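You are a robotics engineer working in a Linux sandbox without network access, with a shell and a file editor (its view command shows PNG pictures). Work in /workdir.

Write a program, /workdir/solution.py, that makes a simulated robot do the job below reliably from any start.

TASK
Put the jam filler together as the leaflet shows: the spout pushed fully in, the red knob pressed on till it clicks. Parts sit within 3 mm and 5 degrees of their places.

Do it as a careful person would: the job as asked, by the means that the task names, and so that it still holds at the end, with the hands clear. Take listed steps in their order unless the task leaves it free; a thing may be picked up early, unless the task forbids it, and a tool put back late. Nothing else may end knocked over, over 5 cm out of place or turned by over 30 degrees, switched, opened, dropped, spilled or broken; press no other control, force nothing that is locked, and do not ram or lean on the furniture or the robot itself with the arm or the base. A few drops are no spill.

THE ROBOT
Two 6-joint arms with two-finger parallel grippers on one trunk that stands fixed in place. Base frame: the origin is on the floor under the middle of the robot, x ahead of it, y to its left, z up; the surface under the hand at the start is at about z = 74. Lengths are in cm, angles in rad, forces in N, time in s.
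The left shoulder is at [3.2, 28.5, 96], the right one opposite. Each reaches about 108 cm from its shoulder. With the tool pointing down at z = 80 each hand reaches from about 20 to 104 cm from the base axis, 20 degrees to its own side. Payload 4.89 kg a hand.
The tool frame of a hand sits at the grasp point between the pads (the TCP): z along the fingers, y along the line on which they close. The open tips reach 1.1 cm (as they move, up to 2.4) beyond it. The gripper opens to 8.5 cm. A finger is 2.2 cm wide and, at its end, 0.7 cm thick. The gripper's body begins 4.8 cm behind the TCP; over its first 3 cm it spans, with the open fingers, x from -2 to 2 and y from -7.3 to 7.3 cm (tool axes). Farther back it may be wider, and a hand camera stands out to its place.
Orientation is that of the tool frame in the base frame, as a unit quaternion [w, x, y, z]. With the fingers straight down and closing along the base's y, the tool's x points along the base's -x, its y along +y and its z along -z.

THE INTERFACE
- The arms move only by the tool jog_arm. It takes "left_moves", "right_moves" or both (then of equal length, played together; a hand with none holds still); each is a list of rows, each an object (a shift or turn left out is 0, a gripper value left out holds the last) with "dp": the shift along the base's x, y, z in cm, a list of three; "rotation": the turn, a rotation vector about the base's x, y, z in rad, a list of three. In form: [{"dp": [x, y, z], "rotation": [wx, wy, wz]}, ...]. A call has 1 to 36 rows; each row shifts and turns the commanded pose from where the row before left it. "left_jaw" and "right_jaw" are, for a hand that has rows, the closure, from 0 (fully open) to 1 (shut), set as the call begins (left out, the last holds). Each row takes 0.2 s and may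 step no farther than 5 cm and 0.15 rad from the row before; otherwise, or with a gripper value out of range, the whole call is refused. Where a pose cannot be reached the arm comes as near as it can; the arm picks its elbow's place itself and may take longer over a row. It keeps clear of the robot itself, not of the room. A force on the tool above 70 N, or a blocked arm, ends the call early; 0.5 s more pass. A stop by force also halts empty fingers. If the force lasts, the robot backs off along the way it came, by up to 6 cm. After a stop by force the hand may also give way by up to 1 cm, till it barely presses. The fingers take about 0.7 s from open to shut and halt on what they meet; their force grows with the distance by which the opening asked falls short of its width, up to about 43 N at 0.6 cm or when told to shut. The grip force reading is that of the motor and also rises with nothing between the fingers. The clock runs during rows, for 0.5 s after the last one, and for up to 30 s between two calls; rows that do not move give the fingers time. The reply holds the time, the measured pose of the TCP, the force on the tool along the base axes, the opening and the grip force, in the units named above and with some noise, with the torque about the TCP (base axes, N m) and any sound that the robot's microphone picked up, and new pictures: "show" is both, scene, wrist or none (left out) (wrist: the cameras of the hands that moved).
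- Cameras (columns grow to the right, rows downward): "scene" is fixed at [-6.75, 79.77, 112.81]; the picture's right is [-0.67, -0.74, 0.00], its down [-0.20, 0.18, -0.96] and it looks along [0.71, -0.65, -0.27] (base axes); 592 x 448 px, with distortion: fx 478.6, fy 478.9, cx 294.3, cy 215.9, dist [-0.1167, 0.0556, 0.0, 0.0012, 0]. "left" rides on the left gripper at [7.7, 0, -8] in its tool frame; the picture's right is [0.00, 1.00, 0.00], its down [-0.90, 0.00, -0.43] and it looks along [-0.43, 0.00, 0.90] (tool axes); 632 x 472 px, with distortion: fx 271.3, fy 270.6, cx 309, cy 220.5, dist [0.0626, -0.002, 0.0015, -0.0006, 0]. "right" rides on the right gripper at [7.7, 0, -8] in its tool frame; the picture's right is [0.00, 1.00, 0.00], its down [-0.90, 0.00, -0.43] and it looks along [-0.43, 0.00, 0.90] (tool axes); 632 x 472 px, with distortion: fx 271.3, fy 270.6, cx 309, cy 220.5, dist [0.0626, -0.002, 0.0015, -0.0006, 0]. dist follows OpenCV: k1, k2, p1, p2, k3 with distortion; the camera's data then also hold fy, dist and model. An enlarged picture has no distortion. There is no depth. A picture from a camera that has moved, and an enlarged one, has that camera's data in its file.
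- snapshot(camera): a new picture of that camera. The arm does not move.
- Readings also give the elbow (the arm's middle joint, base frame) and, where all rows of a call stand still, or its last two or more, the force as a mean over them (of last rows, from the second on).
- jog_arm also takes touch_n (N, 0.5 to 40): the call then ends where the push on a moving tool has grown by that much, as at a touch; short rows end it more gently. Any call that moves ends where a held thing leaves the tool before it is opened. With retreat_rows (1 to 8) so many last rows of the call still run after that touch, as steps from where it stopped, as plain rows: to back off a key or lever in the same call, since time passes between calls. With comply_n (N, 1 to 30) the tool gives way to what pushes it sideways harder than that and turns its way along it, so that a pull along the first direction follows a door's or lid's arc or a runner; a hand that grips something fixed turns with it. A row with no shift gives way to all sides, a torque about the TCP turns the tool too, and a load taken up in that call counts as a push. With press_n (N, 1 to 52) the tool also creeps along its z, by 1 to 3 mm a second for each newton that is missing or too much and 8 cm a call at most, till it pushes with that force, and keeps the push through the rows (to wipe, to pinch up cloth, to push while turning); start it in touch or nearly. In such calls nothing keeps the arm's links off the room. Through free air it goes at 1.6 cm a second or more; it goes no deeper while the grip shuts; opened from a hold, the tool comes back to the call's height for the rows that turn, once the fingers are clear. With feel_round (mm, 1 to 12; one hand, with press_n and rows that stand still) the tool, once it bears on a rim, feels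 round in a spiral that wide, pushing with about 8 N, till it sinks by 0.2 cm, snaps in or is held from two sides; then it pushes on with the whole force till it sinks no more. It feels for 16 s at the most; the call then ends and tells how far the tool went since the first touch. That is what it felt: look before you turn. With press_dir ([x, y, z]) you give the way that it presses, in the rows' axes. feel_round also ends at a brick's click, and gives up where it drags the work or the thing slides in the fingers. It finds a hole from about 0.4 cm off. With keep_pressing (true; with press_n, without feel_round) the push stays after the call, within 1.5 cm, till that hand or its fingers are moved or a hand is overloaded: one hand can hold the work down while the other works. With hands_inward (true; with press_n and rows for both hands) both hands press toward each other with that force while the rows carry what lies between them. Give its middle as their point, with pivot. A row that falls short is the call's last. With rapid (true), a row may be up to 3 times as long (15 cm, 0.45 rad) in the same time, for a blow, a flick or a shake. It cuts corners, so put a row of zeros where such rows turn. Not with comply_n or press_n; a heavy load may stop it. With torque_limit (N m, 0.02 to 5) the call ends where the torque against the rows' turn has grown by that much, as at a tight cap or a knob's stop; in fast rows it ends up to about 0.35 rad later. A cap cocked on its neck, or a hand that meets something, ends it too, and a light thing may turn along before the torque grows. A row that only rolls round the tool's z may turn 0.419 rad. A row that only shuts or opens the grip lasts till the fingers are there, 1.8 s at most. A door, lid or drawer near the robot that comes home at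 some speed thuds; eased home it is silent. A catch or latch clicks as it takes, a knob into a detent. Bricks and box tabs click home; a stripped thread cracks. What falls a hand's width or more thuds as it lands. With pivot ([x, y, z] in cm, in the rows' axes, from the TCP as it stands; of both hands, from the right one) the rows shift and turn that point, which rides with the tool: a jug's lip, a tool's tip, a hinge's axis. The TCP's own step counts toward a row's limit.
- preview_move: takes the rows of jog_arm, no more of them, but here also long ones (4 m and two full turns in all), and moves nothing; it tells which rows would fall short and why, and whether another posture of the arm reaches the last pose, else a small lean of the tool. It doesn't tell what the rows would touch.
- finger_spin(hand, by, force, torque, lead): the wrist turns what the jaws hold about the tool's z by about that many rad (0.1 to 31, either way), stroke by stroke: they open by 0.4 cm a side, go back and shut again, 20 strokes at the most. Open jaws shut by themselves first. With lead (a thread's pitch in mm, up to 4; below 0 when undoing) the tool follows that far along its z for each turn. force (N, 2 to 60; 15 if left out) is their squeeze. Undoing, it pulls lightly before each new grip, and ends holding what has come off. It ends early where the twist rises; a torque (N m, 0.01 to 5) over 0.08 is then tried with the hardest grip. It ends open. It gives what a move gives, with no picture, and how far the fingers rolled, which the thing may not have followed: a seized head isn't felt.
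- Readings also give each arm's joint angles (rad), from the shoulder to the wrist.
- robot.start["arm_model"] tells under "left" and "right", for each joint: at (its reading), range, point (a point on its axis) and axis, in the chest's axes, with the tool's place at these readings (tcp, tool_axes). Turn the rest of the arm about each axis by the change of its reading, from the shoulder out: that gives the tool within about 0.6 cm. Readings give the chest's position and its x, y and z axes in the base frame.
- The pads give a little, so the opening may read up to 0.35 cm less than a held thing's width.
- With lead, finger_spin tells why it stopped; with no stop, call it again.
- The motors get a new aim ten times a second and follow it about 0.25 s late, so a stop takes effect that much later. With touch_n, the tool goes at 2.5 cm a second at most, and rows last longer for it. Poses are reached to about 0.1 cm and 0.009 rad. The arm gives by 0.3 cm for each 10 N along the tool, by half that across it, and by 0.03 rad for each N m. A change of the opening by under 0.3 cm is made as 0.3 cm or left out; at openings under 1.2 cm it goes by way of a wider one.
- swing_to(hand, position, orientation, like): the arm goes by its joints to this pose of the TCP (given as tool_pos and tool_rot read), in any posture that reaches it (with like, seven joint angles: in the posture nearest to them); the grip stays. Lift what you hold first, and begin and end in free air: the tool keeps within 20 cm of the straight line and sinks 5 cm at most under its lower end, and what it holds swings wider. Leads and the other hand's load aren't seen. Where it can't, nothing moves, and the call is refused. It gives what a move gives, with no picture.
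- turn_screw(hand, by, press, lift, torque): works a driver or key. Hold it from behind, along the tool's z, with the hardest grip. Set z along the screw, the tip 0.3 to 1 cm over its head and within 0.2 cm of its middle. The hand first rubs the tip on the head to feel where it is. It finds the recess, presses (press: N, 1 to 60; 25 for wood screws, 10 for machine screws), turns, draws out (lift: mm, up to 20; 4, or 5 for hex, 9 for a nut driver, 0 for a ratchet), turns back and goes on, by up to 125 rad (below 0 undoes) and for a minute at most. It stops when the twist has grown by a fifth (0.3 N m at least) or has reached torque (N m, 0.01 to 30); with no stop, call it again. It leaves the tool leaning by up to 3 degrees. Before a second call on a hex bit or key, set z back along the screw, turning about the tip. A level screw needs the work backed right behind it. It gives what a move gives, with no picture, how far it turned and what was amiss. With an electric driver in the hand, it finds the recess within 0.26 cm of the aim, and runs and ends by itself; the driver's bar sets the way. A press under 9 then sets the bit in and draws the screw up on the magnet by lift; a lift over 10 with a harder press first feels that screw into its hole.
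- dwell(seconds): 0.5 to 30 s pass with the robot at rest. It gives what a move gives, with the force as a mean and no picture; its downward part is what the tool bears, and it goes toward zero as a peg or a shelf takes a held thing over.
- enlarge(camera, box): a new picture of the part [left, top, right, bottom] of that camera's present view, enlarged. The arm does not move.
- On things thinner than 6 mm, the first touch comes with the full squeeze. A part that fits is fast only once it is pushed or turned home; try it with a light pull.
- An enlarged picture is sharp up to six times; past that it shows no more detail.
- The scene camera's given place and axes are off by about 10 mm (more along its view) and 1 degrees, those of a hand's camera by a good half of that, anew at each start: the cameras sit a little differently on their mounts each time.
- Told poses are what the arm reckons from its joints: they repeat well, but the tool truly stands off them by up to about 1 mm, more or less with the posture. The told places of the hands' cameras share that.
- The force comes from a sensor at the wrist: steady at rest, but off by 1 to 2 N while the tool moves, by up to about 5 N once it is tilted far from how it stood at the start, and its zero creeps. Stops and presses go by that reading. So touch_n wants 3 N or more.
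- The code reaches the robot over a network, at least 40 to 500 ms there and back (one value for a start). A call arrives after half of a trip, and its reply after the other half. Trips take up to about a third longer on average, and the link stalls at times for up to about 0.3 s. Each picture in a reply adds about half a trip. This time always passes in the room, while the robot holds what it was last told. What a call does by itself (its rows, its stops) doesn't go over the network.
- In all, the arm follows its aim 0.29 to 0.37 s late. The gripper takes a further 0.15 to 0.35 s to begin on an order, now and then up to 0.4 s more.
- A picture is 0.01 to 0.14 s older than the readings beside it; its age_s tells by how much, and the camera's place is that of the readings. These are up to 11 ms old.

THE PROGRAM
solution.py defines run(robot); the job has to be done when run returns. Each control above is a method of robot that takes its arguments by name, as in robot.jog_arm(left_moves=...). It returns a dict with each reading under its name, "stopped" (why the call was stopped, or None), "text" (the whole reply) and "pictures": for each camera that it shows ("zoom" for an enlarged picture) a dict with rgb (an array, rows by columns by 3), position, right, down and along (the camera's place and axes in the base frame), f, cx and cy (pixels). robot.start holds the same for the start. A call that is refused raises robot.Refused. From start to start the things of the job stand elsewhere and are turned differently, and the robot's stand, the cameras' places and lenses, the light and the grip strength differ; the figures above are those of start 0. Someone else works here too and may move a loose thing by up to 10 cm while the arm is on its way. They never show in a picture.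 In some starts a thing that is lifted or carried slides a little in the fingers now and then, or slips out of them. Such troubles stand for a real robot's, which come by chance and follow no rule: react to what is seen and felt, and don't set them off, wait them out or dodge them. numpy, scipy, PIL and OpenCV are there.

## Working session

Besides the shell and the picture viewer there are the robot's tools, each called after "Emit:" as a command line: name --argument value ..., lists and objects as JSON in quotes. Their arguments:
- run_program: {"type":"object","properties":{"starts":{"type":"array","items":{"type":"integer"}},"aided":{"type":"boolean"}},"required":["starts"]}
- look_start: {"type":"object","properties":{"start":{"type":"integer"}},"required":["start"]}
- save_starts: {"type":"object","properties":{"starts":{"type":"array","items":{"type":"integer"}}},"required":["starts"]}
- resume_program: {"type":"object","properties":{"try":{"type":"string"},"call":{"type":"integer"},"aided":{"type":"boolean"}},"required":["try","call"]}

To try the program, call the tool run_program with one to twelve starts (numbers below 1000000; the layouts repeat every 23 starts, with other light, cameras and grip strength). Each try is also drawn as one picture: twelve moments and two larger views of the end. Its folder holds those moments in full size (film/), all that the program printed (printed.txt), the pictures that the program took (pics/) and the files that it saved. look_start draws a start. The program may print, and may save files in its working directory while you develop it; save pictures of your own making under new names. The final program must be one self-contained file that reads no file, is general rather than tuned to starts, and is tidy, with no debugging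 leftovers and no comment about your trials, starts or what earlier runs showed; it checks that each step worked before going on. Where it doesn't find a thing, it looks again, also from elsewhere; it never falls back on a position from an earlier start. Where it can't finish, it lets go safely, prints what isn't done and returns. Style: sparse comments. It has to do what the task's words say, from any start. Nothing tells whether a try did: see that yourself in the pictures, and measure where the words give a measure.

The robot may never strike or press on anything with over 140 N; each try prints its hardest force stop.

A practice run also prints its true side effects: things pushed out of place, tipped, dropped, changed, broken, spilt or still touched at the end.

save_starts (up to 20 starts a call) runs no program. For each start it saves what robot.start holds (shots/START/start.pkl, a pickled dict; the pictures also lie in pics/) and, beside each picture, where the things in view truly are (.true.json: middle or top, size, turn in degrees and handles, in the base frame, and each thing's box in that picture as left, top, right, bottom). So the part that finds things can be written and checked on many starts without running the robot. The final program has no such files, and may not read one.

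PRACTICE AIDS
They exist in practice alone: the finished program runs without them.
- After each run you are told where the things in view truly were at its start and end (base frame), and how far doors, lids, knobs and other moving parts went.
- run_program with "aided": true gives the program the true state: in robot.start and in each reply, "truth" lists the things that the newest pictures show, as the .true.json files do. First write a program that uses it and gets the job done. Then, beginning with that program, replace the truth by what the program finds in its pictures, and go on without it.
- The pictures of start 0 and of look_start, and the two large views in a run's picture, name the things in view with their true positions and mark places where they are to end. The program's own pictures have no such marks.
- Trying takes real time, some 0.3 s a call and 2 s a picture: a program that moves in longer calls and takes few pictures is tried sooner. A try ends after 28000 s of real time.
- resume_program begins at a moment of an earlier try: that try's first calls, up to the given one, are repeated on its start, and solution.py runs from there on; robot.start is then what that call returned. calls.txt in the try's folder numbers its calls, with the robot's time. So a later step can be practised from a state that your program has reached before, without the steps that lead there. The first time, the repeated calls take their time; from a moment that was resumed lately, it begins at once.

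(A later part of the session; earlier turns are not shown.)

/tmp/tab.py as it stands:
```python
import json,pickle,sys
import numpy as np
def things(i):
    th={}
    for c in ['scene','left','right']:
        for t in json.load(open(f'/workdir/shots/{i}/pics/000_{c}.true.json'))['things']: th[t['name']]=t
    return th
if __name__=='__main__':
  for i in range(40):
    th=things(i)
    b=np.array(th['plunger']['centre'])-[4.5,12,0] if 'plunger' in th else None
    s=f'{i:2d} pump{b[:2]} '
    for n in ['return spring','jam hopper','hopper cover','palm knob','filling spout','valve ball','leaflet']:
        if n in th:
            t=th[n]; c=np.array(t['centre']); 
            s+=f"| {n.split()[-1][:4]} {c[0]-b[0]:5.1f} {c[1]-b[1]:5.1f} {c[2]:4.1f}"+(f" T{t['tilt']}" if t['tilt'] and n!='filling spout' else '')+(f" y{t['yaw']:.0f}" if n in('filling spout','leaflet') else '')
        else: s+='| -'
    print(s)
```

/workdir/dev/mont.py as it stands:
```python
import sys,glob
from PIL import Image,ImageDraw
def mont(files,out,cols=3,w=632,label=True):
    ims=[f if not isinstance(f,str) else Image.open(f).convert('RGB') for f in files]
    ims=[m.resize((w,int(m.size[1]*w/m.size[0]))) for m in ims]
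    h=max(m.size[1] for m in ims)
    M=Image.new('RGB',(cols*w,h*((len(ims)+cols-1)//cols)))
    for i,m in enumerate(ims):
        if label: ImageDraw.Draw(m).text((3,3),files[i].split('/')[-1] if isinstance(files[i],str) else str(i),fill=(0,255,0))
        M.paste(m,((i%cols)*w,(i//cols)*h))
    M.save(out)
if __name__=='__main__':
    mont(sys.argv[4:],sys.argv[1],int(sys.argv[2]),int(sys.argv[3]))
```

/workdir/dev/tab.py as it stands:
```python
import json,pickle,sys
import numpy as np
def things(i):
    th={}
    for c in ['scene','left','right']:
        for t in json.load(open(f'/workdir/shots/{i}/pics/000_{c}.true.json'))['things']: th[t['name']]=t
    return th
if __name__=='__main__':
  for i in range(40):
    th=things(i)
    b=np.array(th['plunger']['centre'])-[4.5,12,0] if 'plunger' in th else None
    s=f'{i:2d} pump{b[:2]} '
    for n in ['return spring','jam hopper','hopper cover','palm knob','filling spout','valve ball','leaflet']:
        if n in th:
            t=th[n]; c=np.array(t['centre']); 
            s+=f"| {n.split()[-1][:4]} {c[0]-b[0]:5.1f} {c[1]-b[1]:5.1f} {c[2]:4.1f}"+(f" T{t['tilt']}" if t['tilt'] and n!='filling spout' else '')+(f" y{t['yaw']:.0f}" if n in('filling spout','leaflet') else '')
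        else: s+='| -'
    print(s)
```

```bash
cd /workdir/dev; cat p8_job.py xdbg.py
```

```text
# ---------------------------------------------------------------- the job

# The least score at which a fit counts as the part.
SURE = {"ball": 0.35, "plunger": 0.25, "spout": 0.15, "cover": 0.35, "knob": 0.35, "hopper": 0.3, "spring": 0.15}
# Sight, turn of the picture, distance and spot in the picture for the looks that calibrate a camera.
CALIBRATION = (((0.15, 0, -1), 0, 34, (0, -0.3)), ((0.5, -0.2, -1), 70, 26, (0.5, -0.1)),
               ((0.6, 0.5, -1), 40, 28, (-0.5, -0.2)), ((0.9, 0, -1), 0, 24, (0, 0.1)),
               ((0.5, -0.6, -1), -60, 28, (0.45, -0.35)), ((0.4, 0, -1), -80, 25, (-0.5, 0)))


def middle(name, T):
    return apply(T, SHAPES[name].centre)


class Job:
    def __init__(self, robot):
        self.room = Room()
        self.left, self.right = self.hands = [Hand(robot, side, self.room) for side in ("left", "right")]
        self.left.other, self.right.other = self.right, self.left
        self.scene = Camera(robot, "scene", np.eye(4))
        self.leads, self.done, self.clicked = {}, [], False

    # Looking

    def from_afar(self, point, radius):
        return self.scene.picture(np.eye(4), [hand.blind() for hand in self.hands], point, radius)

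    def find_board(self):
        views = [hand.picture() for hand in self.hands]
        for hand, y, lean in ((self.right, -18, 20), (self.left, 8, 25), (self.right, -35, 30), (None, 0, 0)):
            stand = find_stand(views)
            if stand and stand.score > 0.15:
                self.room.board = self.room.pump = stand.T
                self.room.leaflet = find_leaflet(views, stand.T).T
                return
            if hand:
                hand.other.park()
                hand.travel(frame((58, y, 112), turn(Y, -lean) @ DOWN))
                views = [hand.picture(), views[0]]
        raise Trouble("the pump is not to be seen")

    def overview(self, hand, scatter=0.0):
        """Two wide views of the hand's side of the board."""
        hand.other.park()
        hand.jog(width=WIDE, still=1)
        views, flip = [], hand.arm.mirror * (1, -1, 1)
        for point, eye in (((-5, 24, 0), (-18, 30, 38)), ((-5, 12, 0), (-18, 0, 38))):
            point, eye = apply(self.room.board, (flip * point, flip * eye))
            hand.face(point, 42, point - eye + scatter * RNG.normal(size=3) * (1, 1, 0), 0.15, (0, -0.25), Y)
            views.append(hand.picture(point, 24))
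        return views

    def get_bearings(self):
        """Find the board, learn how the cameras sit, and take stock of the parts."""
        room = self.room
        self.find_board()
        wide, shots = [], []
        for attempt in range(3):
            for hand in (self.right, self.left):
                wide += [(hand, view) for view in self.overview(hand)]
                barrel, flip = apply(room.pump, 5.5 * Z), hand.arm.mirror * (1, -1, 1)
                for sight, yaw, distance, spot in CALIBRATION:
                    if hand.face(barrel, distance, flip * sight, 0.25, spot, turn(Z, flip[1] * yaw) @ Y, skip=("pump",)):
                        shots.append((hand, hand.picture(barrel, 6)))
            pump = calibrate(shots, room.pump)
            if pump is not None:
                break
            wide, shots = [], []
            self.find_board()
        else:
            raise Trouble("the pump can't be made out")
        room.board = room.pump = pump
        for hand, view in wide:
            view.remount(hand.camera.mount)
        self.take_stock([view for _, view in wide])
        room.surveyed = True
        self.left.park()
        self.calibrate_scene()

    def calibrate_scene(self):
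        room = self.room
        for shape, point, radius, leeway in ((STAND, (-4, 0, 0), 22, freedom(2, 1, 1)),
                                             (PUMP, (-1, 0, 4), 9, freedom(0.3, 0.1, 0.1))):
            view = self.from_afar(apply(room.pump, point), radius)
            view.screens = room.blinds(skip=("pump",))[1:]
            fit = best_of(Fit(shape, room.pump, [view], leeway, points=700) for _ in range(6))
            self.scene.mount = inverse(view.told) @ room.pump @ inverse(fit.T) @ view.T

    def take_stock(self, views, wanted=None):
        """Bring the room up to date, and note where each loose part may be."""
        room = self.room
        room.leaflet = find_leaflet(views, room.board).T
        for name in [name for name in SURE if name not in self.done]:
            guesses = [room.parts.pop(name)] if name in room.parts else []
            guesses += [room.board @ HOLDERS[name]] if name in HOLDERS else []
            fits = [refit(name, T, views, room, 0.25, 2) for T in guesses]
            fits = sorted((fit for fit in fits if fit.score > SURE[name]), key=lambda fit: -fit.score)
            if not fits or name in (wanted, "spring"):
                fits += search(name, views, room, enough=0.5)
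            self.leads[name] = []
            for fit in fits:
                if all(length(fit.centre - middle(name, T)) > 2 for T in self.leads[name]):
                    self.leads[name].append(fit.T)
            if fits and (name == "spring" or fits[0].score > 0.7 * SURE[name]):
                room.parts[name] = fits[0].T

    def inspect(self, name, T):
        """A part's pose from two close views, if it is near T."""
        centre, radius = middle(name, T), SHAPES[name].radius
        marks = apply(T, SKINS[name][::12]) + 0.2 * Z
        views = []
        for hand in sorted(self.hands, key=lambda hand: abs(hand.arm.base[1] - centre[1] - 5)):
            for side in (-1, 1):
                if len(views) < 2:
                    hand.other.park()
                    if hand.face(centre, 18 + radius, vec(0.45, 0.45 * side, -1), marks=marks, skip=(name,), most=0.6):
                        views.append(hand.picture(centre, radius + 1.5))
        fits = [refit(name, T, views, self.room, 0.35, 6) for _ in range(2)]
        if views and (name in ("knob", "spring") or best_of(fits).score < 1.3 * SURE[name]):
            fits += search(name, views, self.room, centre, 2.0)
        fit = best_of(refit(name, fit.T, views, self.room, 0.12, 4) for fit in sorted(fits, key=lambda f: -f.score)[:3])
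        return fit.T if len(fit.scores) == 2 and fit.score > SURE[name] and min(fit.scores) > 0.5 * SURE[name] else None

    def locate(self, name):
        for attempt in range(4):
            if attempt:
                views = [view for hand in self.hands for view in self.overview(hand, 5 * (attempt - 1))]
                self.take_stock(views, name)
            known = [self.room.parts[name]] if name in self.room.parts and not attempt else []
            for T in known or self.leads.pop(name, [])[:3]:
                self.room.parts[name] = T
                T = self.inspect(name, T)
                if T is not None:
                    self.room.parts[name] = T
                    return
                del self.room.parts[name]
        raise Missing(f"the {name} is nowhere to be seen")

    def watch(self, hand, point, radius):
        """Views from the hand and from afar, each set right by the pump in it."""
        room = self.room
        views = [hand.picture(point, radius), self.from_afar(point, radius)]
        fixed = [name for name in self.done if name in ("hopper", "cover")]
        body = Body(*BARREL.shapes, *((SHAPES[name], inverse(room.pump) @ room.parts[name]) for name in fixed))
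        load = [(SHAPES[hand.load], hand.pose @ hand.hold)] if hand.load not in (None, "spring") else []
        found = False
        for view in views:
            view.screens = room.blinds(skip=("pump", *fixed)) + load
            across = np.vstack([along(point, point - view.eye)[:3, :2], np.zeros((3, 2))])
            fit = Fit(body, room.pump, [view], 0.25 * across, points=450)
            if fit.count > 40 and fit.score > 0.25:
                view.slide((room.pump - fit.T)[:3, 3])
                found = True
        if not found:
            raise Trouble("the pump is not where it was")
        return views

    def seated(self, name):
        """Whether a look shows the part in its place."""
        room, seat = self.room, self.room.pump @ SEATS[name]
        hand = min(self.hands, key=lambda hand: length(hand.pose[:3, 3] - seat[:3, 3]))
        hand.other.park()
        if name in ("ball", "spring"):
            mouth = apply(room.pump, 8.6 * Z)
            hand.face(mouth, 19, vec(0.12, 0, -1), 0.03, skip=("pump",))
            view = self.watch(hand, mouth, 3.5)[0]
            return in_bore(name, view, room.pump)
        point = middle(name, seat)
        hand.face(point, 24, vec(0.5, 0.5, -1), skip=(name, "pump"))
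        views = self.watch(hand, point - 2 * Z * (name != "spout"), 8)
        fit = best_of(refit(name, seat, views, room, *leeway) for leeway in ((0.12, 1.5), (0.3, 3), (0.8, 6)))
        if fit.score < SURE[name]:
            return False
        room.parts[name] = fit.T
        fitting = length(fit.centre - point) < 0.3 and angle(fit.T[:3, 2], seat[:3, 2]) < 5
        return fitting and (name != "knob" or self.clicked)

    # Handling

    def pick(self, hand, grip, T):
        name, room = grip.name, self.room
        hand.other.park()
        hand.jog(width=grip.width + grip.spare, still=1)
        hand.travel(shifted(T, -grip.spare * RUN_UP * T[:3, 2]))
        part = room.parts[name]
        if name == "spring" and (T @ grip.hold)[:3, 2] @ part[:3, 2] < 0:
            part = part @ FLIP
        view = hand.picture(middle(name, part), SHAPES[name].radius + 1)
        view.screens = room.blinds(skip=(name,))
        leeway = freedom((0.2, 0.2, 0.02), 0, 30 * (name == "spring"), part[:3, 2])
        fit = best_of(Fit(LOOKS[name], part, [view], leeway) for _ in range(2))
        if fit.score < 0.8 * SURE[name]:
            raise Trouble(f"the {name} is not where it was")
        T = shifted(T, fit.centre - middle(name, part))
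        room.parts[name], way = fit.T, room.way_out(name)
        hand.jog([shifted(T, -0.7 * grip.spare * RUN_UP * T[:3, 2])], pace=1.0)
        if hand.jog([T], pace=0.5, touch_n=5, still=1) and length((hand.pose - T)[:3, 3]) > 0.3:
            hand.jog([shifted(hand.aim, -3 * T[:3, 2])], pace=1.0)
            raise Trouble(f"the fingers met something on their way to the {name}")
        hand.jog(width=0, still=3)
        hand.width = grip.width
        if not 0.45 * grip.width < hand.opening < grip.width + 0.5:
            hand.width = max(hand.opening, grip.width)
            hand.let_go()
            raise Trouble(f"the fingers missed the {name}")
        del room.parts[name]
        hand.load, hand.hold = name, motion(inverse(T) @ fit.T, grip.hold) @ inverse(T) @ fit.T
        if hand.jog([shifted(hand.aim, way)], pace=0.5, touch_n=12):
            raise Trouble(f"the {name} does not come free")

    def set_down(self, hand, goal):
        name = hand.load
        T, price, pose = goal.best(hand, name, hand.hold, hand.width)
        if price == np.inf:
            raise Trouble(f"no way to set the {name} down")
        hand.travel(shifted(T, goal.way))
        hand.jog([shifted(T, -0.5 * Z)], pace=0.15, touch_n=3.5)
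        self.room.parts[name] = hand.pose @ hand.hold
        hand.let_go()

    def lead_in(self, name, back):
        """The part's pose that far back from its seat; the cover and the knob go by the plunger's pin."""
        room = self.room
        T = room.pump @ SEATS[name] @ frame(back * Z)
        if name in ("cover", "knob"):
            pin = apply(room.parts["plunger"], 12.6 * Z)
            share = min(back / ENTRIES[name][0], 1) if name == "cover" else 1
            T = shifted(T, share * (pin - T[:3, 3]) * (1, 1, 0))
        return T

    def align(self, hand, entry):
        """Hold the load just short of its entry, in line by sight."""
        name, room = hand.load, self.room
        for _ in range(4):
            held = hand.pose @ hand.hold
            views = self.watch(hand, self.lead_in(name, entry + 1)[:3, 3], max(4, SHAPES[name].radius))
            fit = best_of(refit(name, held, views, room, *leeway) for leeway in ((0.1, 1), (0.3, 3)))
            if fit.score < 1.5 * SURE[name]:
                fit = best_of([fit] + [refit(name, held, views, room, 0.7, 9) for _ in range(4)])
            if fit.score < 0.8 * SURE[name]:
                raise Trouble(f"the {name} can't be made out in the fingers")
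            hand.hold = inverse(hand.pose) @ fit.T
            if name in ("cover", "knob"):
                room.parts[name] = fit.T
                plunger = refit("plunger", room.parts["plunger"], views, room, 0.06, 0.6)
                del room.parts[name]
                if plunger.score > SURE["plunger"]:
                    room.parts["plunger"] = plunger.T
            goal = hand.bringing(self.lead_in(name, entry + 0.8))
            change = difference(goal, hand.pose)
            hand.jog([goal], pace=0.5, still=2, touch_n=6)
            if length(change[:3]) < 0.5 and length(change[3:]) < 0.04:
                return
        raise Trouble(f"the {name} won't come into line")

    def push(self, hand, entry, release):
        """Slide the load in from its entry, giving way to side forces; whether it went all the way."""
        name = hand.load
        axis = self.lead_in(name, 0)[:3, 2]
        beyond = 0 if release > 0.5 else 0.35 if name == "spout" else 0.25
        aside, rest = np.zeros(3), hand.force
        for _ in range(6):
            back = ((hand.pose @ hand.hold) - self.lead_in(name, 0))[:3, 3] @ axis
            stops = [b for b in (entry + 0.3, entry - 1.5) if release + 0.5 < b < back - 0.2] + [release - beyond]
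            goals = [shifted(hand.bringing(self.lead_in(name, b)), aside) for b in stops]
            stopped = hand.jog(goals, pace=0.15, touch_n=5, still=3)
            back = ((hand.pose @ hand.hold) - self.lead_in(name, 0))[:3, 3] @ axis
            if not stopped or back < release + 0.15:
                return back < release + 0.3
            force = hand.force - rest
            side = force - (force @ axis) * axis
            aside += 0.1 * unit(side if length(side) > 1.2 else np.cross(axis, RNG.normal(size=3)))
            hand.jog([shifted(hand.aim, 0.2 * axis)], pace=0.3)
        return False

    def insert(self, hand):
        name, room = hand.load, self.room
        goal = seat_goal(name, room)
        T, price, _ = goal.best(hand, name, hand.hold, hand.width)
        if price == np.inf:
            raise Trouble(f"no way to bring the {name} in")
        hand.travel(shifted(T, goal.way))
        hand.heard = ""
        for entry in ENTRIES[name][:-1]:
            self.align(hand, entry)
            hand.jog([hand.bringing(self.lead_in(name, ENTRIES[name][-1] + 1.5))], pace=0.5, touch_n=5)
        entry = ENTRIES[name][-1]
        for _ in range(3):
            self.align(hand, entry)
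            ends = np.array([hand.bringing(self.lead_in(name, back)) for back in RELEASES[name]])
            free = np.flatnonzero(hand.gaps(ends, skip=(name,), alone=True) > -0.05)
            if not len(free):
                raise Trouble(f"the {name} has slid too far in the fingers")
            if self.push(hand, entry, RELEASES[name][free[0]]):
                room.parts[name] = self.lead_in(name, 0)
                hand.let_go()
                self.clicked = "snap" in hand.heard or "click" in hand.heard
                return
            hand.jog([hand.bringing(self.lead_in(name, entry + 1.2))], pace=0.5, still=2)
        raise Trouble(f"the {name} does not go in")

    def press_knob(self):
        """Press on the knob's top with the shut fingers until it clicks."""
        top = apply(self.room.parts["knob"], 3.1 * Z)
        options = []
        for hand, lean in itertools.product(self.hands, (0, 10, -10, 20, -20)):
            R = turn(Y, 180 - lean)
            hold = frame((-np.sign(lean), 0, fingertip(0)), R)
            T, price, _ = Goal(frame(top) @ SPINS, np.zeros(len(SPINS)), 3 * Z).best(hand, "knob", hold, 0, 0)
            options.append((price + abs(lean) / 20, hand, T))
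        price, hand, T = min(options, key=lambda option: option[0])
        if price == np.inf:
            raise Trouble("no way to press the knob")
        hand.other.park()
        hand.travel(shifted(T, 3 * Z))
        hand.jog(width=0.15, still=2)
        hand.heard = ""
        for force in (20, 30, 40):
            hand.jog([shifted(T, 0.6 * Z)], pace=0.6, still=1)
            hand.jog([shifted(T, -(0.4 + 0.035 * force) * Z)], pace=0.1, touch_n=force, still=2)
            self.clicked = "snap" in hand.heard or "click" in hand.heard
            if self.clicked:
                break
        hand.jog([shifted(T, 3 * Z)], pace=1.0)

    def add(self, name):
        """Fit a part, or first lay it where it can be taken in a way that serves."""
        self.locate(name)
        plan = choose(name, self.hands, self.room, seat_goal(name, self.room))
        if plan:
            self.pick(*plan)
            self.insert(plan[0])
            if name == "knob" and not self.clicked:
                self.press_knob()
            return True
        goal = rest_goal(name, self.room)
        plan = choose(name, self.hands, self.room, goal)
        if not plan:
            raise Trouble(f"the {name} can't be taken where it lies")
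        self.pick(*plan)
        self.set_down(plan[0], goal)
        return False

    def empty_hands(self):
        for hand in self.hands:
            for _ in range(3):
                if hand.load:
                    try:
                        self.set_down(hand, rest_goal(hand.load, self.room))
                    except Trouble as trouble:
                        print(trouble)

    def assemble(self):
        self.get_bearings()
        for name in SHAPES:
            for _ in range(7):
                try:
                    if self.add(name) and self.seated(name):
                        break
                except Trouble as trouble:
                    print(trouble)
                    self.empty_hands()
            else:
                raise Trouble(f"the {name} could not be fitted")
            self.done.append(name)


def run(robot):
    job = Job(robot)
    try:
        job.assemble()
    except (Trouble, Missing, robot.Refused) as trouble:
        print(f"Stopped: {trouble}. Not fitted: {', '.join(name for name in SHAPES if name not in job.done)}.")
    job.empty_hands()
    for hand in job.hands:
        try:
            hand.park()
        except Trouble as trouble:
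            print(trouble)


import time as _time, pickle as _pickle
_NAMES={'ball':'valve ball','spring':'return spring','plunger':'plunger','hopper':'jam hopper','cover':'hopper cover','knob':'palm knob','spout':'filling spout'}
_S=dict(truth={},n=0,t0=_time.time(),log=[],fits=[],job=None,t=0)
np.set_printoptions(suppress=True,linewidth=200,precision=2)
def _r(x,n=2): return np.round(np.array(x,float),n).tolist()
def _say(*a): print(f"[{_S['n']} {_S['t']:.0f}s {_time.time()-_S['t0']:.0f}r]",*a,flush=True)
def _err(name,T):
    t=_S['truth'].get(_NAMES[name])
    if not t: return ''
    return f"err{_r(middle(name,T)-t['centre'])} tilt {angle(T[:3,2],Z):.0f}/{t['tilt']}"
class _Tap:
    def __init__(s,r): s.r=r; s.start=r.start; s.Refused=r.Refused
    def __getattr__(s,k):
        def f(**a):
            out=getattr(s.r,k)(**a); _S['n']+=1; _S['t']=out.get('time_s',_S['t'])
            for t in out.get('truth') or []: _S['truth'][t['name']]=t
            h=[l for l in out['text'].splitlines() if l.startswith('heard')]
            if k=='jog_arm':
                sd='left' if 'left_moves' in a else 'right'
                if out['stopped'] or h: _say('   jog',sd,'F',out[sd+'_ft_force'],'open',out[sd+'_opening'],(out['stopped'] or '')[:90],h)
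            return out
        return f
_Fit=Fit
class Fit(_Fit):
    def __init__(s,*a,**k): _Fit.__init__(s,*a,**k); _S['fits'].append(s)
def _overlay(tag,views,items):
    ims=[]
    for v in views:
        im=v.rgb.copy(); keep=v.screens
        for (sh,T),col in zip(items,((0,255,0),(255,0,255),(0,255,255))):
            v.screens=[x for x in keep if x[0] is not sh and sh is not BARREL]
            for a in v.outline(sh,T,7/v.scale(T[:3,3]))[1]: cv2.circle(im,(int(a[0]*16),int(a[1]*16)),12,col,-1,cv2.LINE_AA,4)
        v.screens=keep
        ims.append(cv2.resize(im,(632,472)))
    cv2.imwrite(f"o{_S['n']:03d}_{tag}.jpg",np.hstack(ims)[...,::-1])
def _wrap(cls,name,after,before=None):
    f=getattr(cls,name)
    def g(*a,**k):
        if before: before(*a,**k)
        n=len(_S['fits']); out=f(*a,**k); after(out,_S['fits'][n:],*a,**k); return out
    setattr(cls,name,g)
def _best(fits,name): return best_of(f for f in fits if f.shape is LOOKS[name])
def _insp(out,fits,job,name,T):
    f=best_of(fits[-3:]); _say('inspect',name,out is not None,_r(f.scores),_r(f.centre-job.room.board[:3,3],1),_r(f.T[:3,2]),_err(name,f.T),'alt',_r(max([g.score for g in fits if angle(g.T[:3,2],f.T[:3,2])>30],default=0)))
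    if f.views: _overlay('inspect_'+name,f.views,[(LOOKS[name],f.T)])
_wrap(Job,'inspect',_insp)
def _watch(out,fits,job,hand,*a):
    _S['watch']=out; _say('  watch',[(round(f.score,2),f.count,_r((f.T-job.room.pump)[:3,3])) for f in fits[:2]])
_wrap(Job,'watch',_watch)
def _stock(out,fits,job,views,wanted=None):
    _say('stock',{n:(_r(middle(n,T)-job.room.board[:3,3],1),round(angle(T[:3,2],Z))) for n,T in job.room.parts.items() if n not in job.done})
    for v in views: v.screens=[]
    _overlay('stock',views,[(Body(*[(SHAPES[n],T) for n,T in job.room.parts.items()]),np.eye(4)),(STAND,job.room.pump)])
_wrap(Job,'take_stock',_stock)
def _scene(out,fits,job):
    a,b=best_of(fits[:6]),best_of(fits[6:12]); _say('scene',_r([f.score for f in fits]),_r(difference(job.scene.mount,np.eye(4)),3),'pump',_r(job.room.pump[:3,3]))
    _overlay('scene',a.views,[(a.shape,a.T)])
_wrap(Job,'calibrate_scene',_scene)
def _pick0(job,hand,g,T):
    a=g.hold[:3,2]; _say(f"plan {g.name}:{hand.side} w{g.width} th{np.degrees(np.arctan2(a[0],-a[2])):.0f} sp{g.spare:.0f} p{g.price:.1f} z{_r(T[:3,2],1)}")
def _pick(out,fits,job,hand,g,T):
    f=best_of(fits); _say('picked',_r(f.score),'moved',_r(f.freedom[:3]@f.moved),'open',hand.opening,hand.reply[hand.side+'_gripper_force']); _overlay('pick_'+g.name,f.views,[(LOOKS[g.name],f.T)])
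_wrap(Job,'pick',_pick,_pick0)
_bring=Hand.bringing
def _align0(job,hand,entry): _S['hold']=hand.hold
def _align(out,fits,job,hand,entry):
    name=hand.load; f=_best([f for f in fits if f.views is _S['watch']],name); d=difference(hand.hold,_S['hold'])
    _say('aligned',name,_r(f.scores),'dhold',_r(d[:3]),_r(angle(hand.hold[:3,2],_S['hold'][:3,2]),1),_err(name,f.T),'off',_r((hand.pose@hand.hold-job.lead_in(name,entry+.8))[:3,3]),'z',_r(hand.pose[:3,2],1))
    _overlay('align_'+name,f.views,[(LOOKS[name],f.T),(BARREL,job.room.pump)])
_wrap(Job,'align',_align,_align0)
_wrap(Job,'push',lambda out,fits,job,hand,e,r:_say('pushed',out,'release',r,'at',_r((hand.pose@hand.hold-job.lead_in(hand.load,0))[:3,3]),'F',hand.force))
def _seated(out,fits,job,name):
    f=_best(fits,name); seat=job.room.pump@SEATS[name]
    if name in('ball','spring'):
        v=_S['watch'][0]; _pickle.dump((v.rgb,v.f,v.c,v.T,job.room.pump),open(f"bore_{name}_{_S['n']}.pkl",'wb')); _overlay('seated_'+name,[v],[]); _say('seated',name,out,_err(name,seat))
    else:
        _say('seated',name,out,_r(f.scores),_r(f.centre-middle(name,seat)),_r(angle(f.T[:3,2],seat[:3,2]),1),_err(name,f.T)); _overlay('seated_'+name,f.views,[(LOOKS[name],f.T)])
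_wrap(Job,'seated',_seated)
_wrap(Job,'press_knob',lambda out,fits,job:_say('pressed',job.clicked))
_wrap(Job,'set_down',lambda out,fits,job,*a:_say('set down'))
_run=run
def run(robot):
    _run(_Tap(robot)); _say('end'); print('\n'*25)
```

```bash
cd /workdir; grep watch runs/019_start0/printed.txt; head -20 runs/019_start0/printed.txt; ls runs/019_start0 | head -150
```

```text
[56 118s 236r]   watch [(np.float64(0.74), 285, [-0.02, 0.0, -0.01]), (np.float64(0.73), 371, [-0.0, -0.01, 0.01])]
[59 122s 248r]   watch [(np.float64(0.74), 209, [-0.01, 0.0, -0.01]), (np.float64(0.72), 371, [-0.0, -0.01, 0.01])]
[66 136s 276r]   watch [(np.float64(0.81), 287, [-0.03, -0.01, -0.0]), (np.float64(0.72), 389, [-0.0, -0.01, 0.01])]
[93 221s 455r]   watch [(np.float64(0.68), 290, [-0.02, 0.02, -0.02]), (np.float64(0.72), 389, [-0.0, -0.01, 0.01])]
[96 225s 466r]   watch [(np.float64(0.63), 280, [-0.02, 0.02, -0.02]), (np.float64(0.7), 389, [-0.0, -0.01, 0.01])]
[112 247s 518r]   watch [(np.float64(0.65), 283, [-0.0, 0.02, -0.01]), (np.float64(0.71), 389, [-0.0, -0.01, 0.01])]
[128 270s 574r]   watch [(np.float64(0.68), 283, [-0.01, 0.01, -0.01]), (np.float64(0.72), 389, [-0.0, -0.01, 0.01])]
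[161 342s 720r]   watch [(np.float64(0.66), 290, [0.01, 0.04, -0.01]), (np.float64(0.72), 389, [-0.0, -0.01, 0.01])]
[164 348s 734r]   watch [(np.float64(0.64), 266, [0.0, 0.02, -0.01]), (np.float64(0.71), 389, [-0.0, -0.01, 0.01])]
[171 362s 760r]   watch [(np.float64(0.78), 274, [0.03, 0.02, 0.0]), (np.float64(0.73), 389, [-0.0, -0.01, 0.01])]
[185 386s 805r]   watch [(np.float64(0.66), 338, [-0.01, 0.02, -0.01]), (np.float64(0.72), 389, [-0.0, -0.01, 0.01])]
[188 390s 813r]   watch [(np.float64(0.63), 333, [-0.0, -0.01, 0.0]), (np.float64(0.72), 389, [-0.0, -0.01, 0.01])]
[195 406s 843r]   watch [(np.float64(0.64), 361, [0.03, 0.0, 0.01]), (np.float64(0.75), 329, [-0.0, -0.01, 0.02])]
[211 453s 916r]   watch [(np.float64(0.59), 61, [-0.01, -0.02, 0.0]), (0.0, 0, [0.0, 0.0, 0.0])]
[233 514s 1021r]   watch [(np.float64(0.57), 60, [-0.01, -0.01, -0.01]), (0.0, 0, [0.0, 0.0, 0.0])]
[254 568s 1110r]   watch [(np.float64(0.63), 60, [-0.02, -0.02, -0.0]), (0.0, 0, [0.0, 0.0, 0.0])]
[275 620s 1198r]   watch [(np.float64(0.62), 65, [0.0, -0.02, 0.02]), (0.0, 0, [0.0, 0.0, 0.0])]
[278 622s 1206r]   watch [(np.float64(0.56), 45, [-0.01, 0.0, -0.01]), (0.0, 0, [0.0, 0.0, 0.0])]
[282 630s 1220r]   watch [(np.float64(0.67), 234, [0.01, -0.02, 0.02]), (np.float64(0.7), 367, [-0.0, -0.01, 0.01])]
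[285 632s 1226r]   watch [(np.float64(0.68), 216, [0.01, -0.02, 0.03]), (np.float64(0.69), 367, [-0.0, -0.01, 0.01])]
[292 650s 1253r]   watch [(np.float64(0.55), 203, [0.11, -0.0, 0.05]), (np.float64(0.75), 265, [-0.0, -0.01, 0.01])]
[307 683s 1306r]   watch [(np.float64(0.41), 25, [-0.05, 0.0, -0.03]), (np.float64(0.6), 105, [-0.02, -0.02, 0.02])]
[310 686s 1314r]   watch [(np.float64(0.54), 21, [-0.02, 0.01, -0.01]), (np.float64(0.61), 105, [-0.02, -0.02, 0.02])]
[318 705s 1349r]   watch [(np.float64(0.57), 68, [-0.01, -0.03, -0.02]), (np.float64(0.66), 113, [-0.01, -0.02, 0.02])]
[351 786s 1471r]   watch [(np.float64(0.7), 52, [0.0, -0.02, -0.0]), (np.float64(0.8), 106, [-0.0, -0.01, 0.02])]
[354 789s 1478r]   watch [(np.float64(0.68), 46, [-0.01, 0.01, -0.0]), (np.float64(0.8), 106, [-0.0, -0.01, 0.01])]
[366 812s 1521r]   watch [(np.float64(0.65), 118, [0.05, 0.01, 0.02]), (np.float64(0.64), 119, [0.03, 0.02, 0.03])]
[380 843s 1574r]   watch [(np.float64(0.49), 44, [0.0, -0.01, 0.01]), (np.float64(0.66), 146, [-0.01, -0.01, 0.0])]
[383 846s 1582r]   watch [(np.float64(0.54), 31, [-0.0, 0.01, -0.0]), (np.float64(0.67), 142, [-0.01, -0.01, 0.0])]
[394 866s 1623r]   watch [(np.float64(0.53), 104, [-0.03, -0.01, -0.02]), (np.float64(0.63), 121, [-0.01, -0.01, 0.01])]
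[38 59s 136r] stock {'ball': ([-12.0, 13.0, 1.8], 0), 'plunger': ([2.9, 12.0, 6.3], 0), 'spout': ([-13.5, 1.1, 2.0], 91)}
[41 82s 174r] scene [0.49, 0.49, 0.49, 0.49, 0.49, 0.49, 0.43, 0.43, 0.43, 0.43, 0.43, 0.43] [0.571, -0.658, 0.126, -0.007, 0.013, 0.002] pump [75.98, -6.08, 75.18]
[45 93s 189r] inspect ball True [0.77, 0.67] [-11.9, 13.0, 1.8] [0.0, 0.0, 1.0] err[0.05, -0.03, 0.03] tilt 0/0 alt 0.0
[45 93s 193r] plan ball:right w1.6 th0 sp2 p0.0 z[-0.0, -0.0, -1.0]
[53 113s 223r] picked 0.7 moved [-0.11, -0.04, -0.04] open 1.6 42.1
[56 118s 236r]   watch [(np.float64(0.74), 285, [-0.02, 0.0, -0.01]), (np.float64(0.73), 371, [-0.0, -0.01, 0.01])]
[59 122s 248r]   watch [(np.float64(0.74), 209, [-0.01, 0.0, -0.01]), (np.float64(0.72), 371, [-0.0, -0.01, 0.01])]
[60 126s 256r] aligned ball [0.45, 0.57] dhold [-0.07, -0.08, 0.01] 0.0 err[0.02, -0.05, -0.1] tilt 0/1 off [-0.07, 0.02, -0.08] z [0.0, 0.0, -1.0]
[61 130s 262r] pushed True release 5.7 at [-0.06, 0.01, 5.76] F [-0.2  0.   0.8]
[66 136s 276r]   watch [(np.float64(0.81), 287, [-0.03, -0.01, -0.0]), (np.float64(0.72), 389, [-0.0, -0.01, 0.01])]
[66 136s 276r] seated ball True err[-0.02, -0.08, -0.02] tilt 0/124
[78 158s 360r] stock {'plunger': ([2.9, 12.0, 6.3], 0), 'spout': ([-13.6, 1.1, 2.0], 91), 'cover': ([-9.9, -20.6, 1.4], 0), 'knob': ([-15.9, 19.6, 1.5], 10), 'hopper': ([7.6, -21.0, 4.0], 0), 'spring': ([-9.6, 18.1, 1.7], 4)}
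[83 197s 411r] inspect spring True [0.31, 0.31] [-9.5, 18.3, 1.4] [0.01, 0.0, 1.0] err[0.06, -0.02, -0.17] tilt 0/0 alt 0.07
[83 197s 412r] plan spring:left w2.1 th0 sp2 p0.0 z[-0.0, -0.0, -1.0]
[90 218s 444r] picked 0.3 moved [-0.06, -0.02, -0.02] open 2.04 42.4
[93 221s 455r]   watch [(np.float64(0.68), 290, [-0.02, 0.02, -0.02]), (np.float64(0.72), 389, [-0.0, -0.01, 0.01])]
[96 225s 466r]   watch [(np.float64(0.63), 280, [-0.02, 0.02, -0.02]), (np.float64(0.7), 389, [-0.0, -0.01, 0.01])]
[97 228s 473r] aligned spring [0.24, 0.23] dhold [0.2, 0.04, -0.14] 1.2 err[0.01, -0.11, -0.0] tilt 0/1 off [0.22, -0.02, 0.01] z [-0.0, -0.0, -1.0]
[98 231s 480r]    jog left F [-0.6, 0.4, 0.0] open 2.04 stopped in row 10 (left hand): the force on the tool changed by as much as was asked; the  []
[100 234s 484r]    jog left F [-0.5, 0.6, 0.3] open 2.04 stopped in row 5 (left hand): the force on the tool changed by as much as was asked; the c []
bore_ball_66.pkl
bore_spring_171.pkl
calls.txt
film
film.png
o038_stock.jpg
o041_scene.jpg
o045_inspect_ball.jpg
o053_pick_ball.jpg
o060_align_ball.jpg
o066_seated_ball.jpg
o078_stock.jpg
o083_inspect_spring.jpg
o090_pick_spring.jpg
o097_align_spring.jpg
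o113_align_spring.jpg
o129_align_spring.jpg
o150_inspect_spring.jpg
o157_pick_spring.jpg
o165_align_spring.jpg
o171_seated_spring.jpg
o175_inspect_plunger.jpg
o182_pick_plunger.jpg
o189_align_plunger.jpg
o195_seated_plunger.jpg
o200_inspect_hopper.jpg
o208_pick_hopper.jpg
o223_inspect_hopper.jpg
o230_pick_hopper.jpg
o244_inspect_hopper.jpg
o251_pick_hopper.jpg
o265_inspect_hopper.jpg
o272_pick_hopper.jpg
o279_align_hopper.jpg
o286_align_hopper.jpg
o292_seated_hopper.jpg
o297_inspect_cover.jpg
o304_pick_cover.jpg
o311_align_cover.jpg
o318_seated_cover.jpg
o324_inspect_knob.jpg
o335_stock.jpg
o340_inspect_knob.jpg
o348_pick_knob.jpg
o355_align_knob.jpg
o366_seated_knob.jpg
o370_inspect_spout.jpg
o377_pick_spout.jpg
o384_align_spout.jpg
o394_seated_spout.jpg
pics
printed.txt
solution.py
```

```bash
cd /workdir; sed -n 88,112p runs/019_start0/calls.txt | cut -c1-400; ls runs/019_start0/pics | head; cat dev/off.py | head -60
```

```text
88 214.1 s jog_arm
89 216.2 s jog_arm
90 218.2 s jog_arm
91 221.1 s jog_arm
92 221.2 s enlarge
93 221.4 s enlarge
94 224.8 s jog_arm
95 224.9 s enlarge
96 225.2 s enlarge
97 228.0 s jog_arm
98 231.0 s jog_arm
99 231.9 s jog_arm
100 233.5 s jog_arm
101 234.4 s jog_arm
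102 236.1 s jog_arm
103 237.1 s jog_arm
104 238.7 s jog_arm
105 239.7 s jog_arm
106 241.2 s jog_arm
107 242.2 s jog_arm
108 244.1 s jog_arm
109 245.1 s jog_arm
110 246.8 s jog_arm
111 246.9 s enlarge
112 247.1 s enlarge
000_left.json
000_left.png
000_right.json
000_right.png
000_scene.json
000_scene.png
001_zoom.json
001_zoom.png
002_zoom.json
002_zoom.png
import sys,json,glob,pickle,os
for f in sorted(glob.glob('/workdir/dev/p[0-9]_*.py')): exec(compile(open(f).read(),f,'exec'))
from PIL import Image
sys.path.insert(0,'/workdir/dev')
from mont import mont
def loadpic(path):
    d=json.load(open(path[:-4]+'.json')); d['rgb']=np.array(Image.open(path).convert('RGB')); return d
def draw(v,items,step=.12,col=(0,255,0)):
    im=v.rgb.copy()
    for shape,T in items:
        p,uv,n=v.outline(shape,T,step)
        for a in uv: cv2.circle(im,(int(a[0]*16),int(a[1]*16)),12,col,-1,cv2.LINE_AA,4)
    return Image.fromarray(im)
from scipy.spatial import cKDTree
def joint(build,P,sig,views,hands,mounts,msig=(.6,.012),vsig=(.02,.0005),sched=(12,8,6,4,3,2,1.5,1.2,1,1),step=.15,verbose=True):
    """build(P)->(shape,T); sig: dict of prior sigmas; mounts dict hand->T (updated if msig)"""
    P=dict(P); keys=[k for k in P if sig.get(k,0)>0]; H=sorted(set(hands)); mounts=dict(mounts)
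    dv=[np.eye(4) for v in views]
    nk=len(keys); n=nk+6*len(H)+6*len(views)
    S=np.r_[[sig[k] for k in keys],np.tile(np.repeat(msig,3),len(H)),np.tile(np.repeat(vsig,3),len(views))]+1e-9
    tot=np.zeros(n)
    for sigma in sched:
        cache={}
        Js,St,Of=[],[],[]
        for i,(v,h) in enumerate(zip(views,hands)):
            v.remount(mounts[h]@dv[i])
            tag=getattr(v,'tag',None)
            if tag not in cache:
                b=(lambda p:build(p,tag)) if tag else build
                cache[tag]=b(P),[b({**P,k:P[k]+1e-3}) if not tag or k.startswith(tag+'_') else None for k in keys]
            (shape,T),pert=cache[tag]
            step=12/v.scale(apply(T,shape.centre))*.6
            p,uv,nr=v.outline(shape,T,step)
            J=np.zeros((len(p),n))
            for j,pp in enumerate(pert):
                if pp is None: continue
                s2,T2=pp
                q=apply(T2,s2.edges(apply(inverse(T2),v.eye),step)[0])
                d,ix=cKDTree(q).query(p)
                J[:,j]=np.where(d<.02,((v.project(q[ix])-uv)*nr).sum(1)/1e-3,0)
            G=-v.slopes(p,nr,v.eye); G=np.hstack([G[:,:3]@v.R,G[:,3:]@v.R])
            J[:,nk+6*H.index(h):][:,:6]=G
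            Gc=-v.slopes(p,nr,p.mean(0)+0*v.eye)
            J[:,nk+6*len(H)+6*i:][:,:6]=G
            st,of=v.crossings(uv,nr,int(4*sigma+6)); Js.append(J);St.append(st);Of.append(of)
        J,st,of=np.vstack(Js)*S,np.vstack(St),np.vstack(Of); d=np.zeros(n)
        for it in range(10):
            miss=of-(J@d)[:,None]; pull=st*np.exp(-.5*(miss/sigma)**2); pk=np.arange(len(J)),pull.argmax(1); w=pull[pk]/max(1,sigma)**2*.3
            d+=np.linalg.solve(J.T@(J*w[:,None])+np.eye(n),J.T@(w*miss[pk])-tot-d)
        tot+=d; d=d*S
        for j,k in enumerate(keys): P[k]+=d[j]
        for j,h in enumerate(H): e=d[nk+6*j:][:6]; mounts[h]=mounts[h]@frame(e[:3],rotation(e[3:]))
        for i in range(len(views)): e=d[nk+6*len(H)+6*i:][:6]; dv[i]=dv[i]@frame(e[:3],rotation(e[3:]))
    for i,(v,h) in enumerate(zip(views,hands)): v.remount(mounts[h]@dv[i])
    if verbose:
        print('score',pull[pk].mean().round(3),{k:round(float(P[k]),3) for k in keys})
        if msig[0]>0:
            for h in H: print(h,np.round(difference(mounts[h],np.eye(4)),4))
            print('view err',np.round([difference(x,np.eye(4))[:3] for x in dv],3).tolist())
    return P,mounts
```

```bash
cd /workdir; cat dev/mont.py; python3 - <<'E'
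import cv2,numpy as np
d='runs/019_start0/'
ims=[cv2.imread(d+n) for n in ['o097_align_spring.jpg','o279_align_hopper.jpg','o324_inspect_knob.jpg']]
cv2.imwrite('/tmp/a.png',np.vstack(ims))
E
```

```text
import sys,glob
from PIL import Image,ImageDraw
def mont(files,out,cols=3,w=632,label=True):
    ims=[f if not isinstance(f,str) else Image.open(f).convert('RGB') for f in files]
    ims=[m.resize((w,int(m.size[1]*w/m.size[0]))) for m in ims]
    h=max(m.size[1] for m in ims)
    M=Image.new('RGB',(cols*w,h*((len(ims)+cols-1)//cols)))
    for i,m in enumerate(ims):
        if label: ImageDraw.Draw(m).text((3,3),files[i].split('/')[-1] if isinstance(files[i],str) else str(i),fill=(0,255,0))
        M.paste(m,((i%cols)*w,(i//cols)*h))
    M.save(out)
if __name__=='__main__':
    mont(sys.argv[4:],sys.argv[1],int(sys.argv[2]),int(sys.argv[3]))
```

View /tmp/a.png

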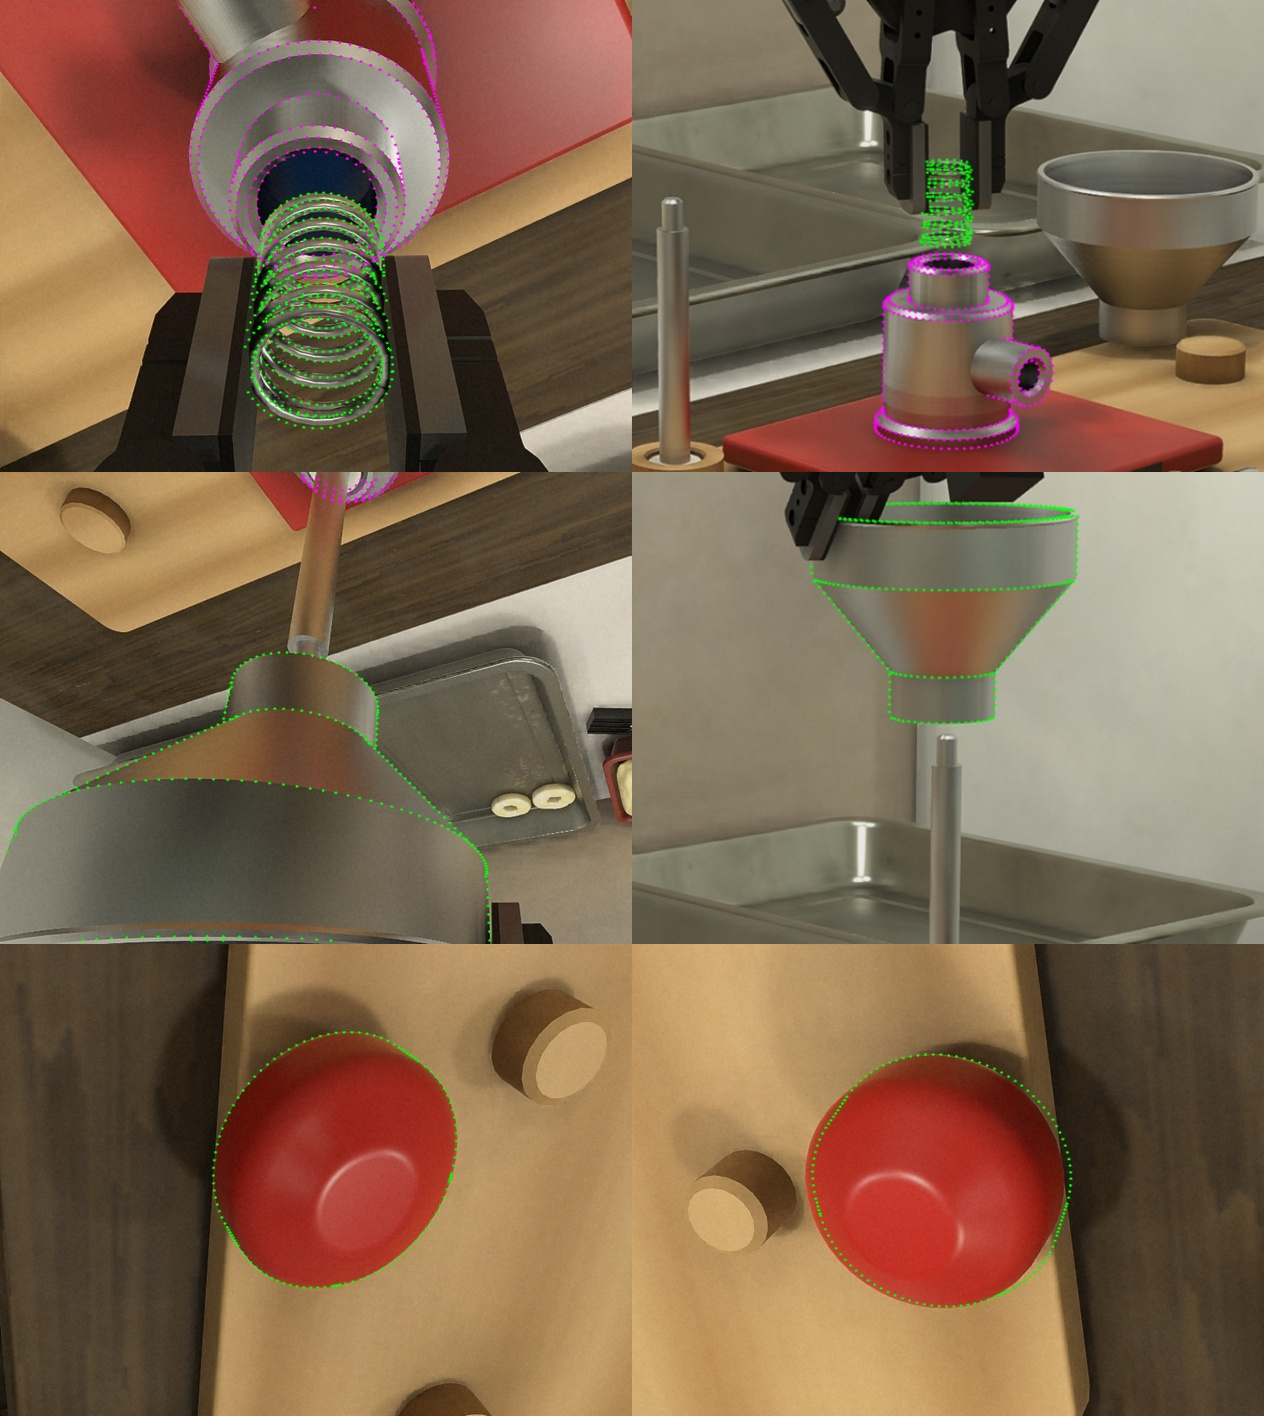

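```bash
cd /workdir
cat > solution.py <<'E'
import numpy as np
from scipy.spatial.transform import Rotation as Ro
def run(robot):
    S=dict(p=np.array(robot.start['left_tool_pos']),c=np.zeros(3)); p0=S['p'].copy()
    def R(r): w,x,y,z=r['left_tool_rot']; return Ro.from_quat([x,y,z,w])
    R0=R(robot.start)
    def go(d,n=1,still=2,tag='',**k):
        r=robot.jog_arm(left_moves=[{'dp':(np.array(d)/n).tolist()}]*n+[{}]*still,**k)
        S['c']=S['c']+d; p=np.array(r['left_tool_pos'])
        print(tag,'cmd',np.round(d,2),'moved',np.round(p-S['p'],2),'err',np.round(p-p0-S['c'],2),'rot',np.round((R(r)*R0.inv()).as_rotvec(),3),r['left_ft_force'],r['stopped'] or '')
        S['p']=p; return r
    print(p0)
    go([0,0,0]); go([0,0,1.5],3)
    for d in ([-.2,0,0],[-.1,0,0],[.1,0,0],[.05,0,0],[.05,0,0],[.05,0,0],[-.05,0,0],[-.05,0,0],[0,.1,0],[0,.05,0],[0,-.05,0],[0,-.05,0],[0,-.05,0],[0,0,-.4],[0,0,-.4],[0,0,.8]):
        go(d)
    go([0,0,0],still=10,tag='wait')
    go([.1,0,-.4],3,touch_n=5,tag='touch'); go([-.1,0,-.4],3,touch_n=5,tag='touch')
    go([-5,5,8],4,still=1,tag='far'); go([0,0,0],still=1); go([5,-5,-8],4,still=1,tag='back'); go([0,0,0],still=1); go([0,0,0],still=1)
    go(-S['c']+[0.1,0,-0.3],2)
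    r=go([0,0,0],still=3,press_n=6,feel_round=4); print(r['text'][:900])
E
```

```text
(no output)
```

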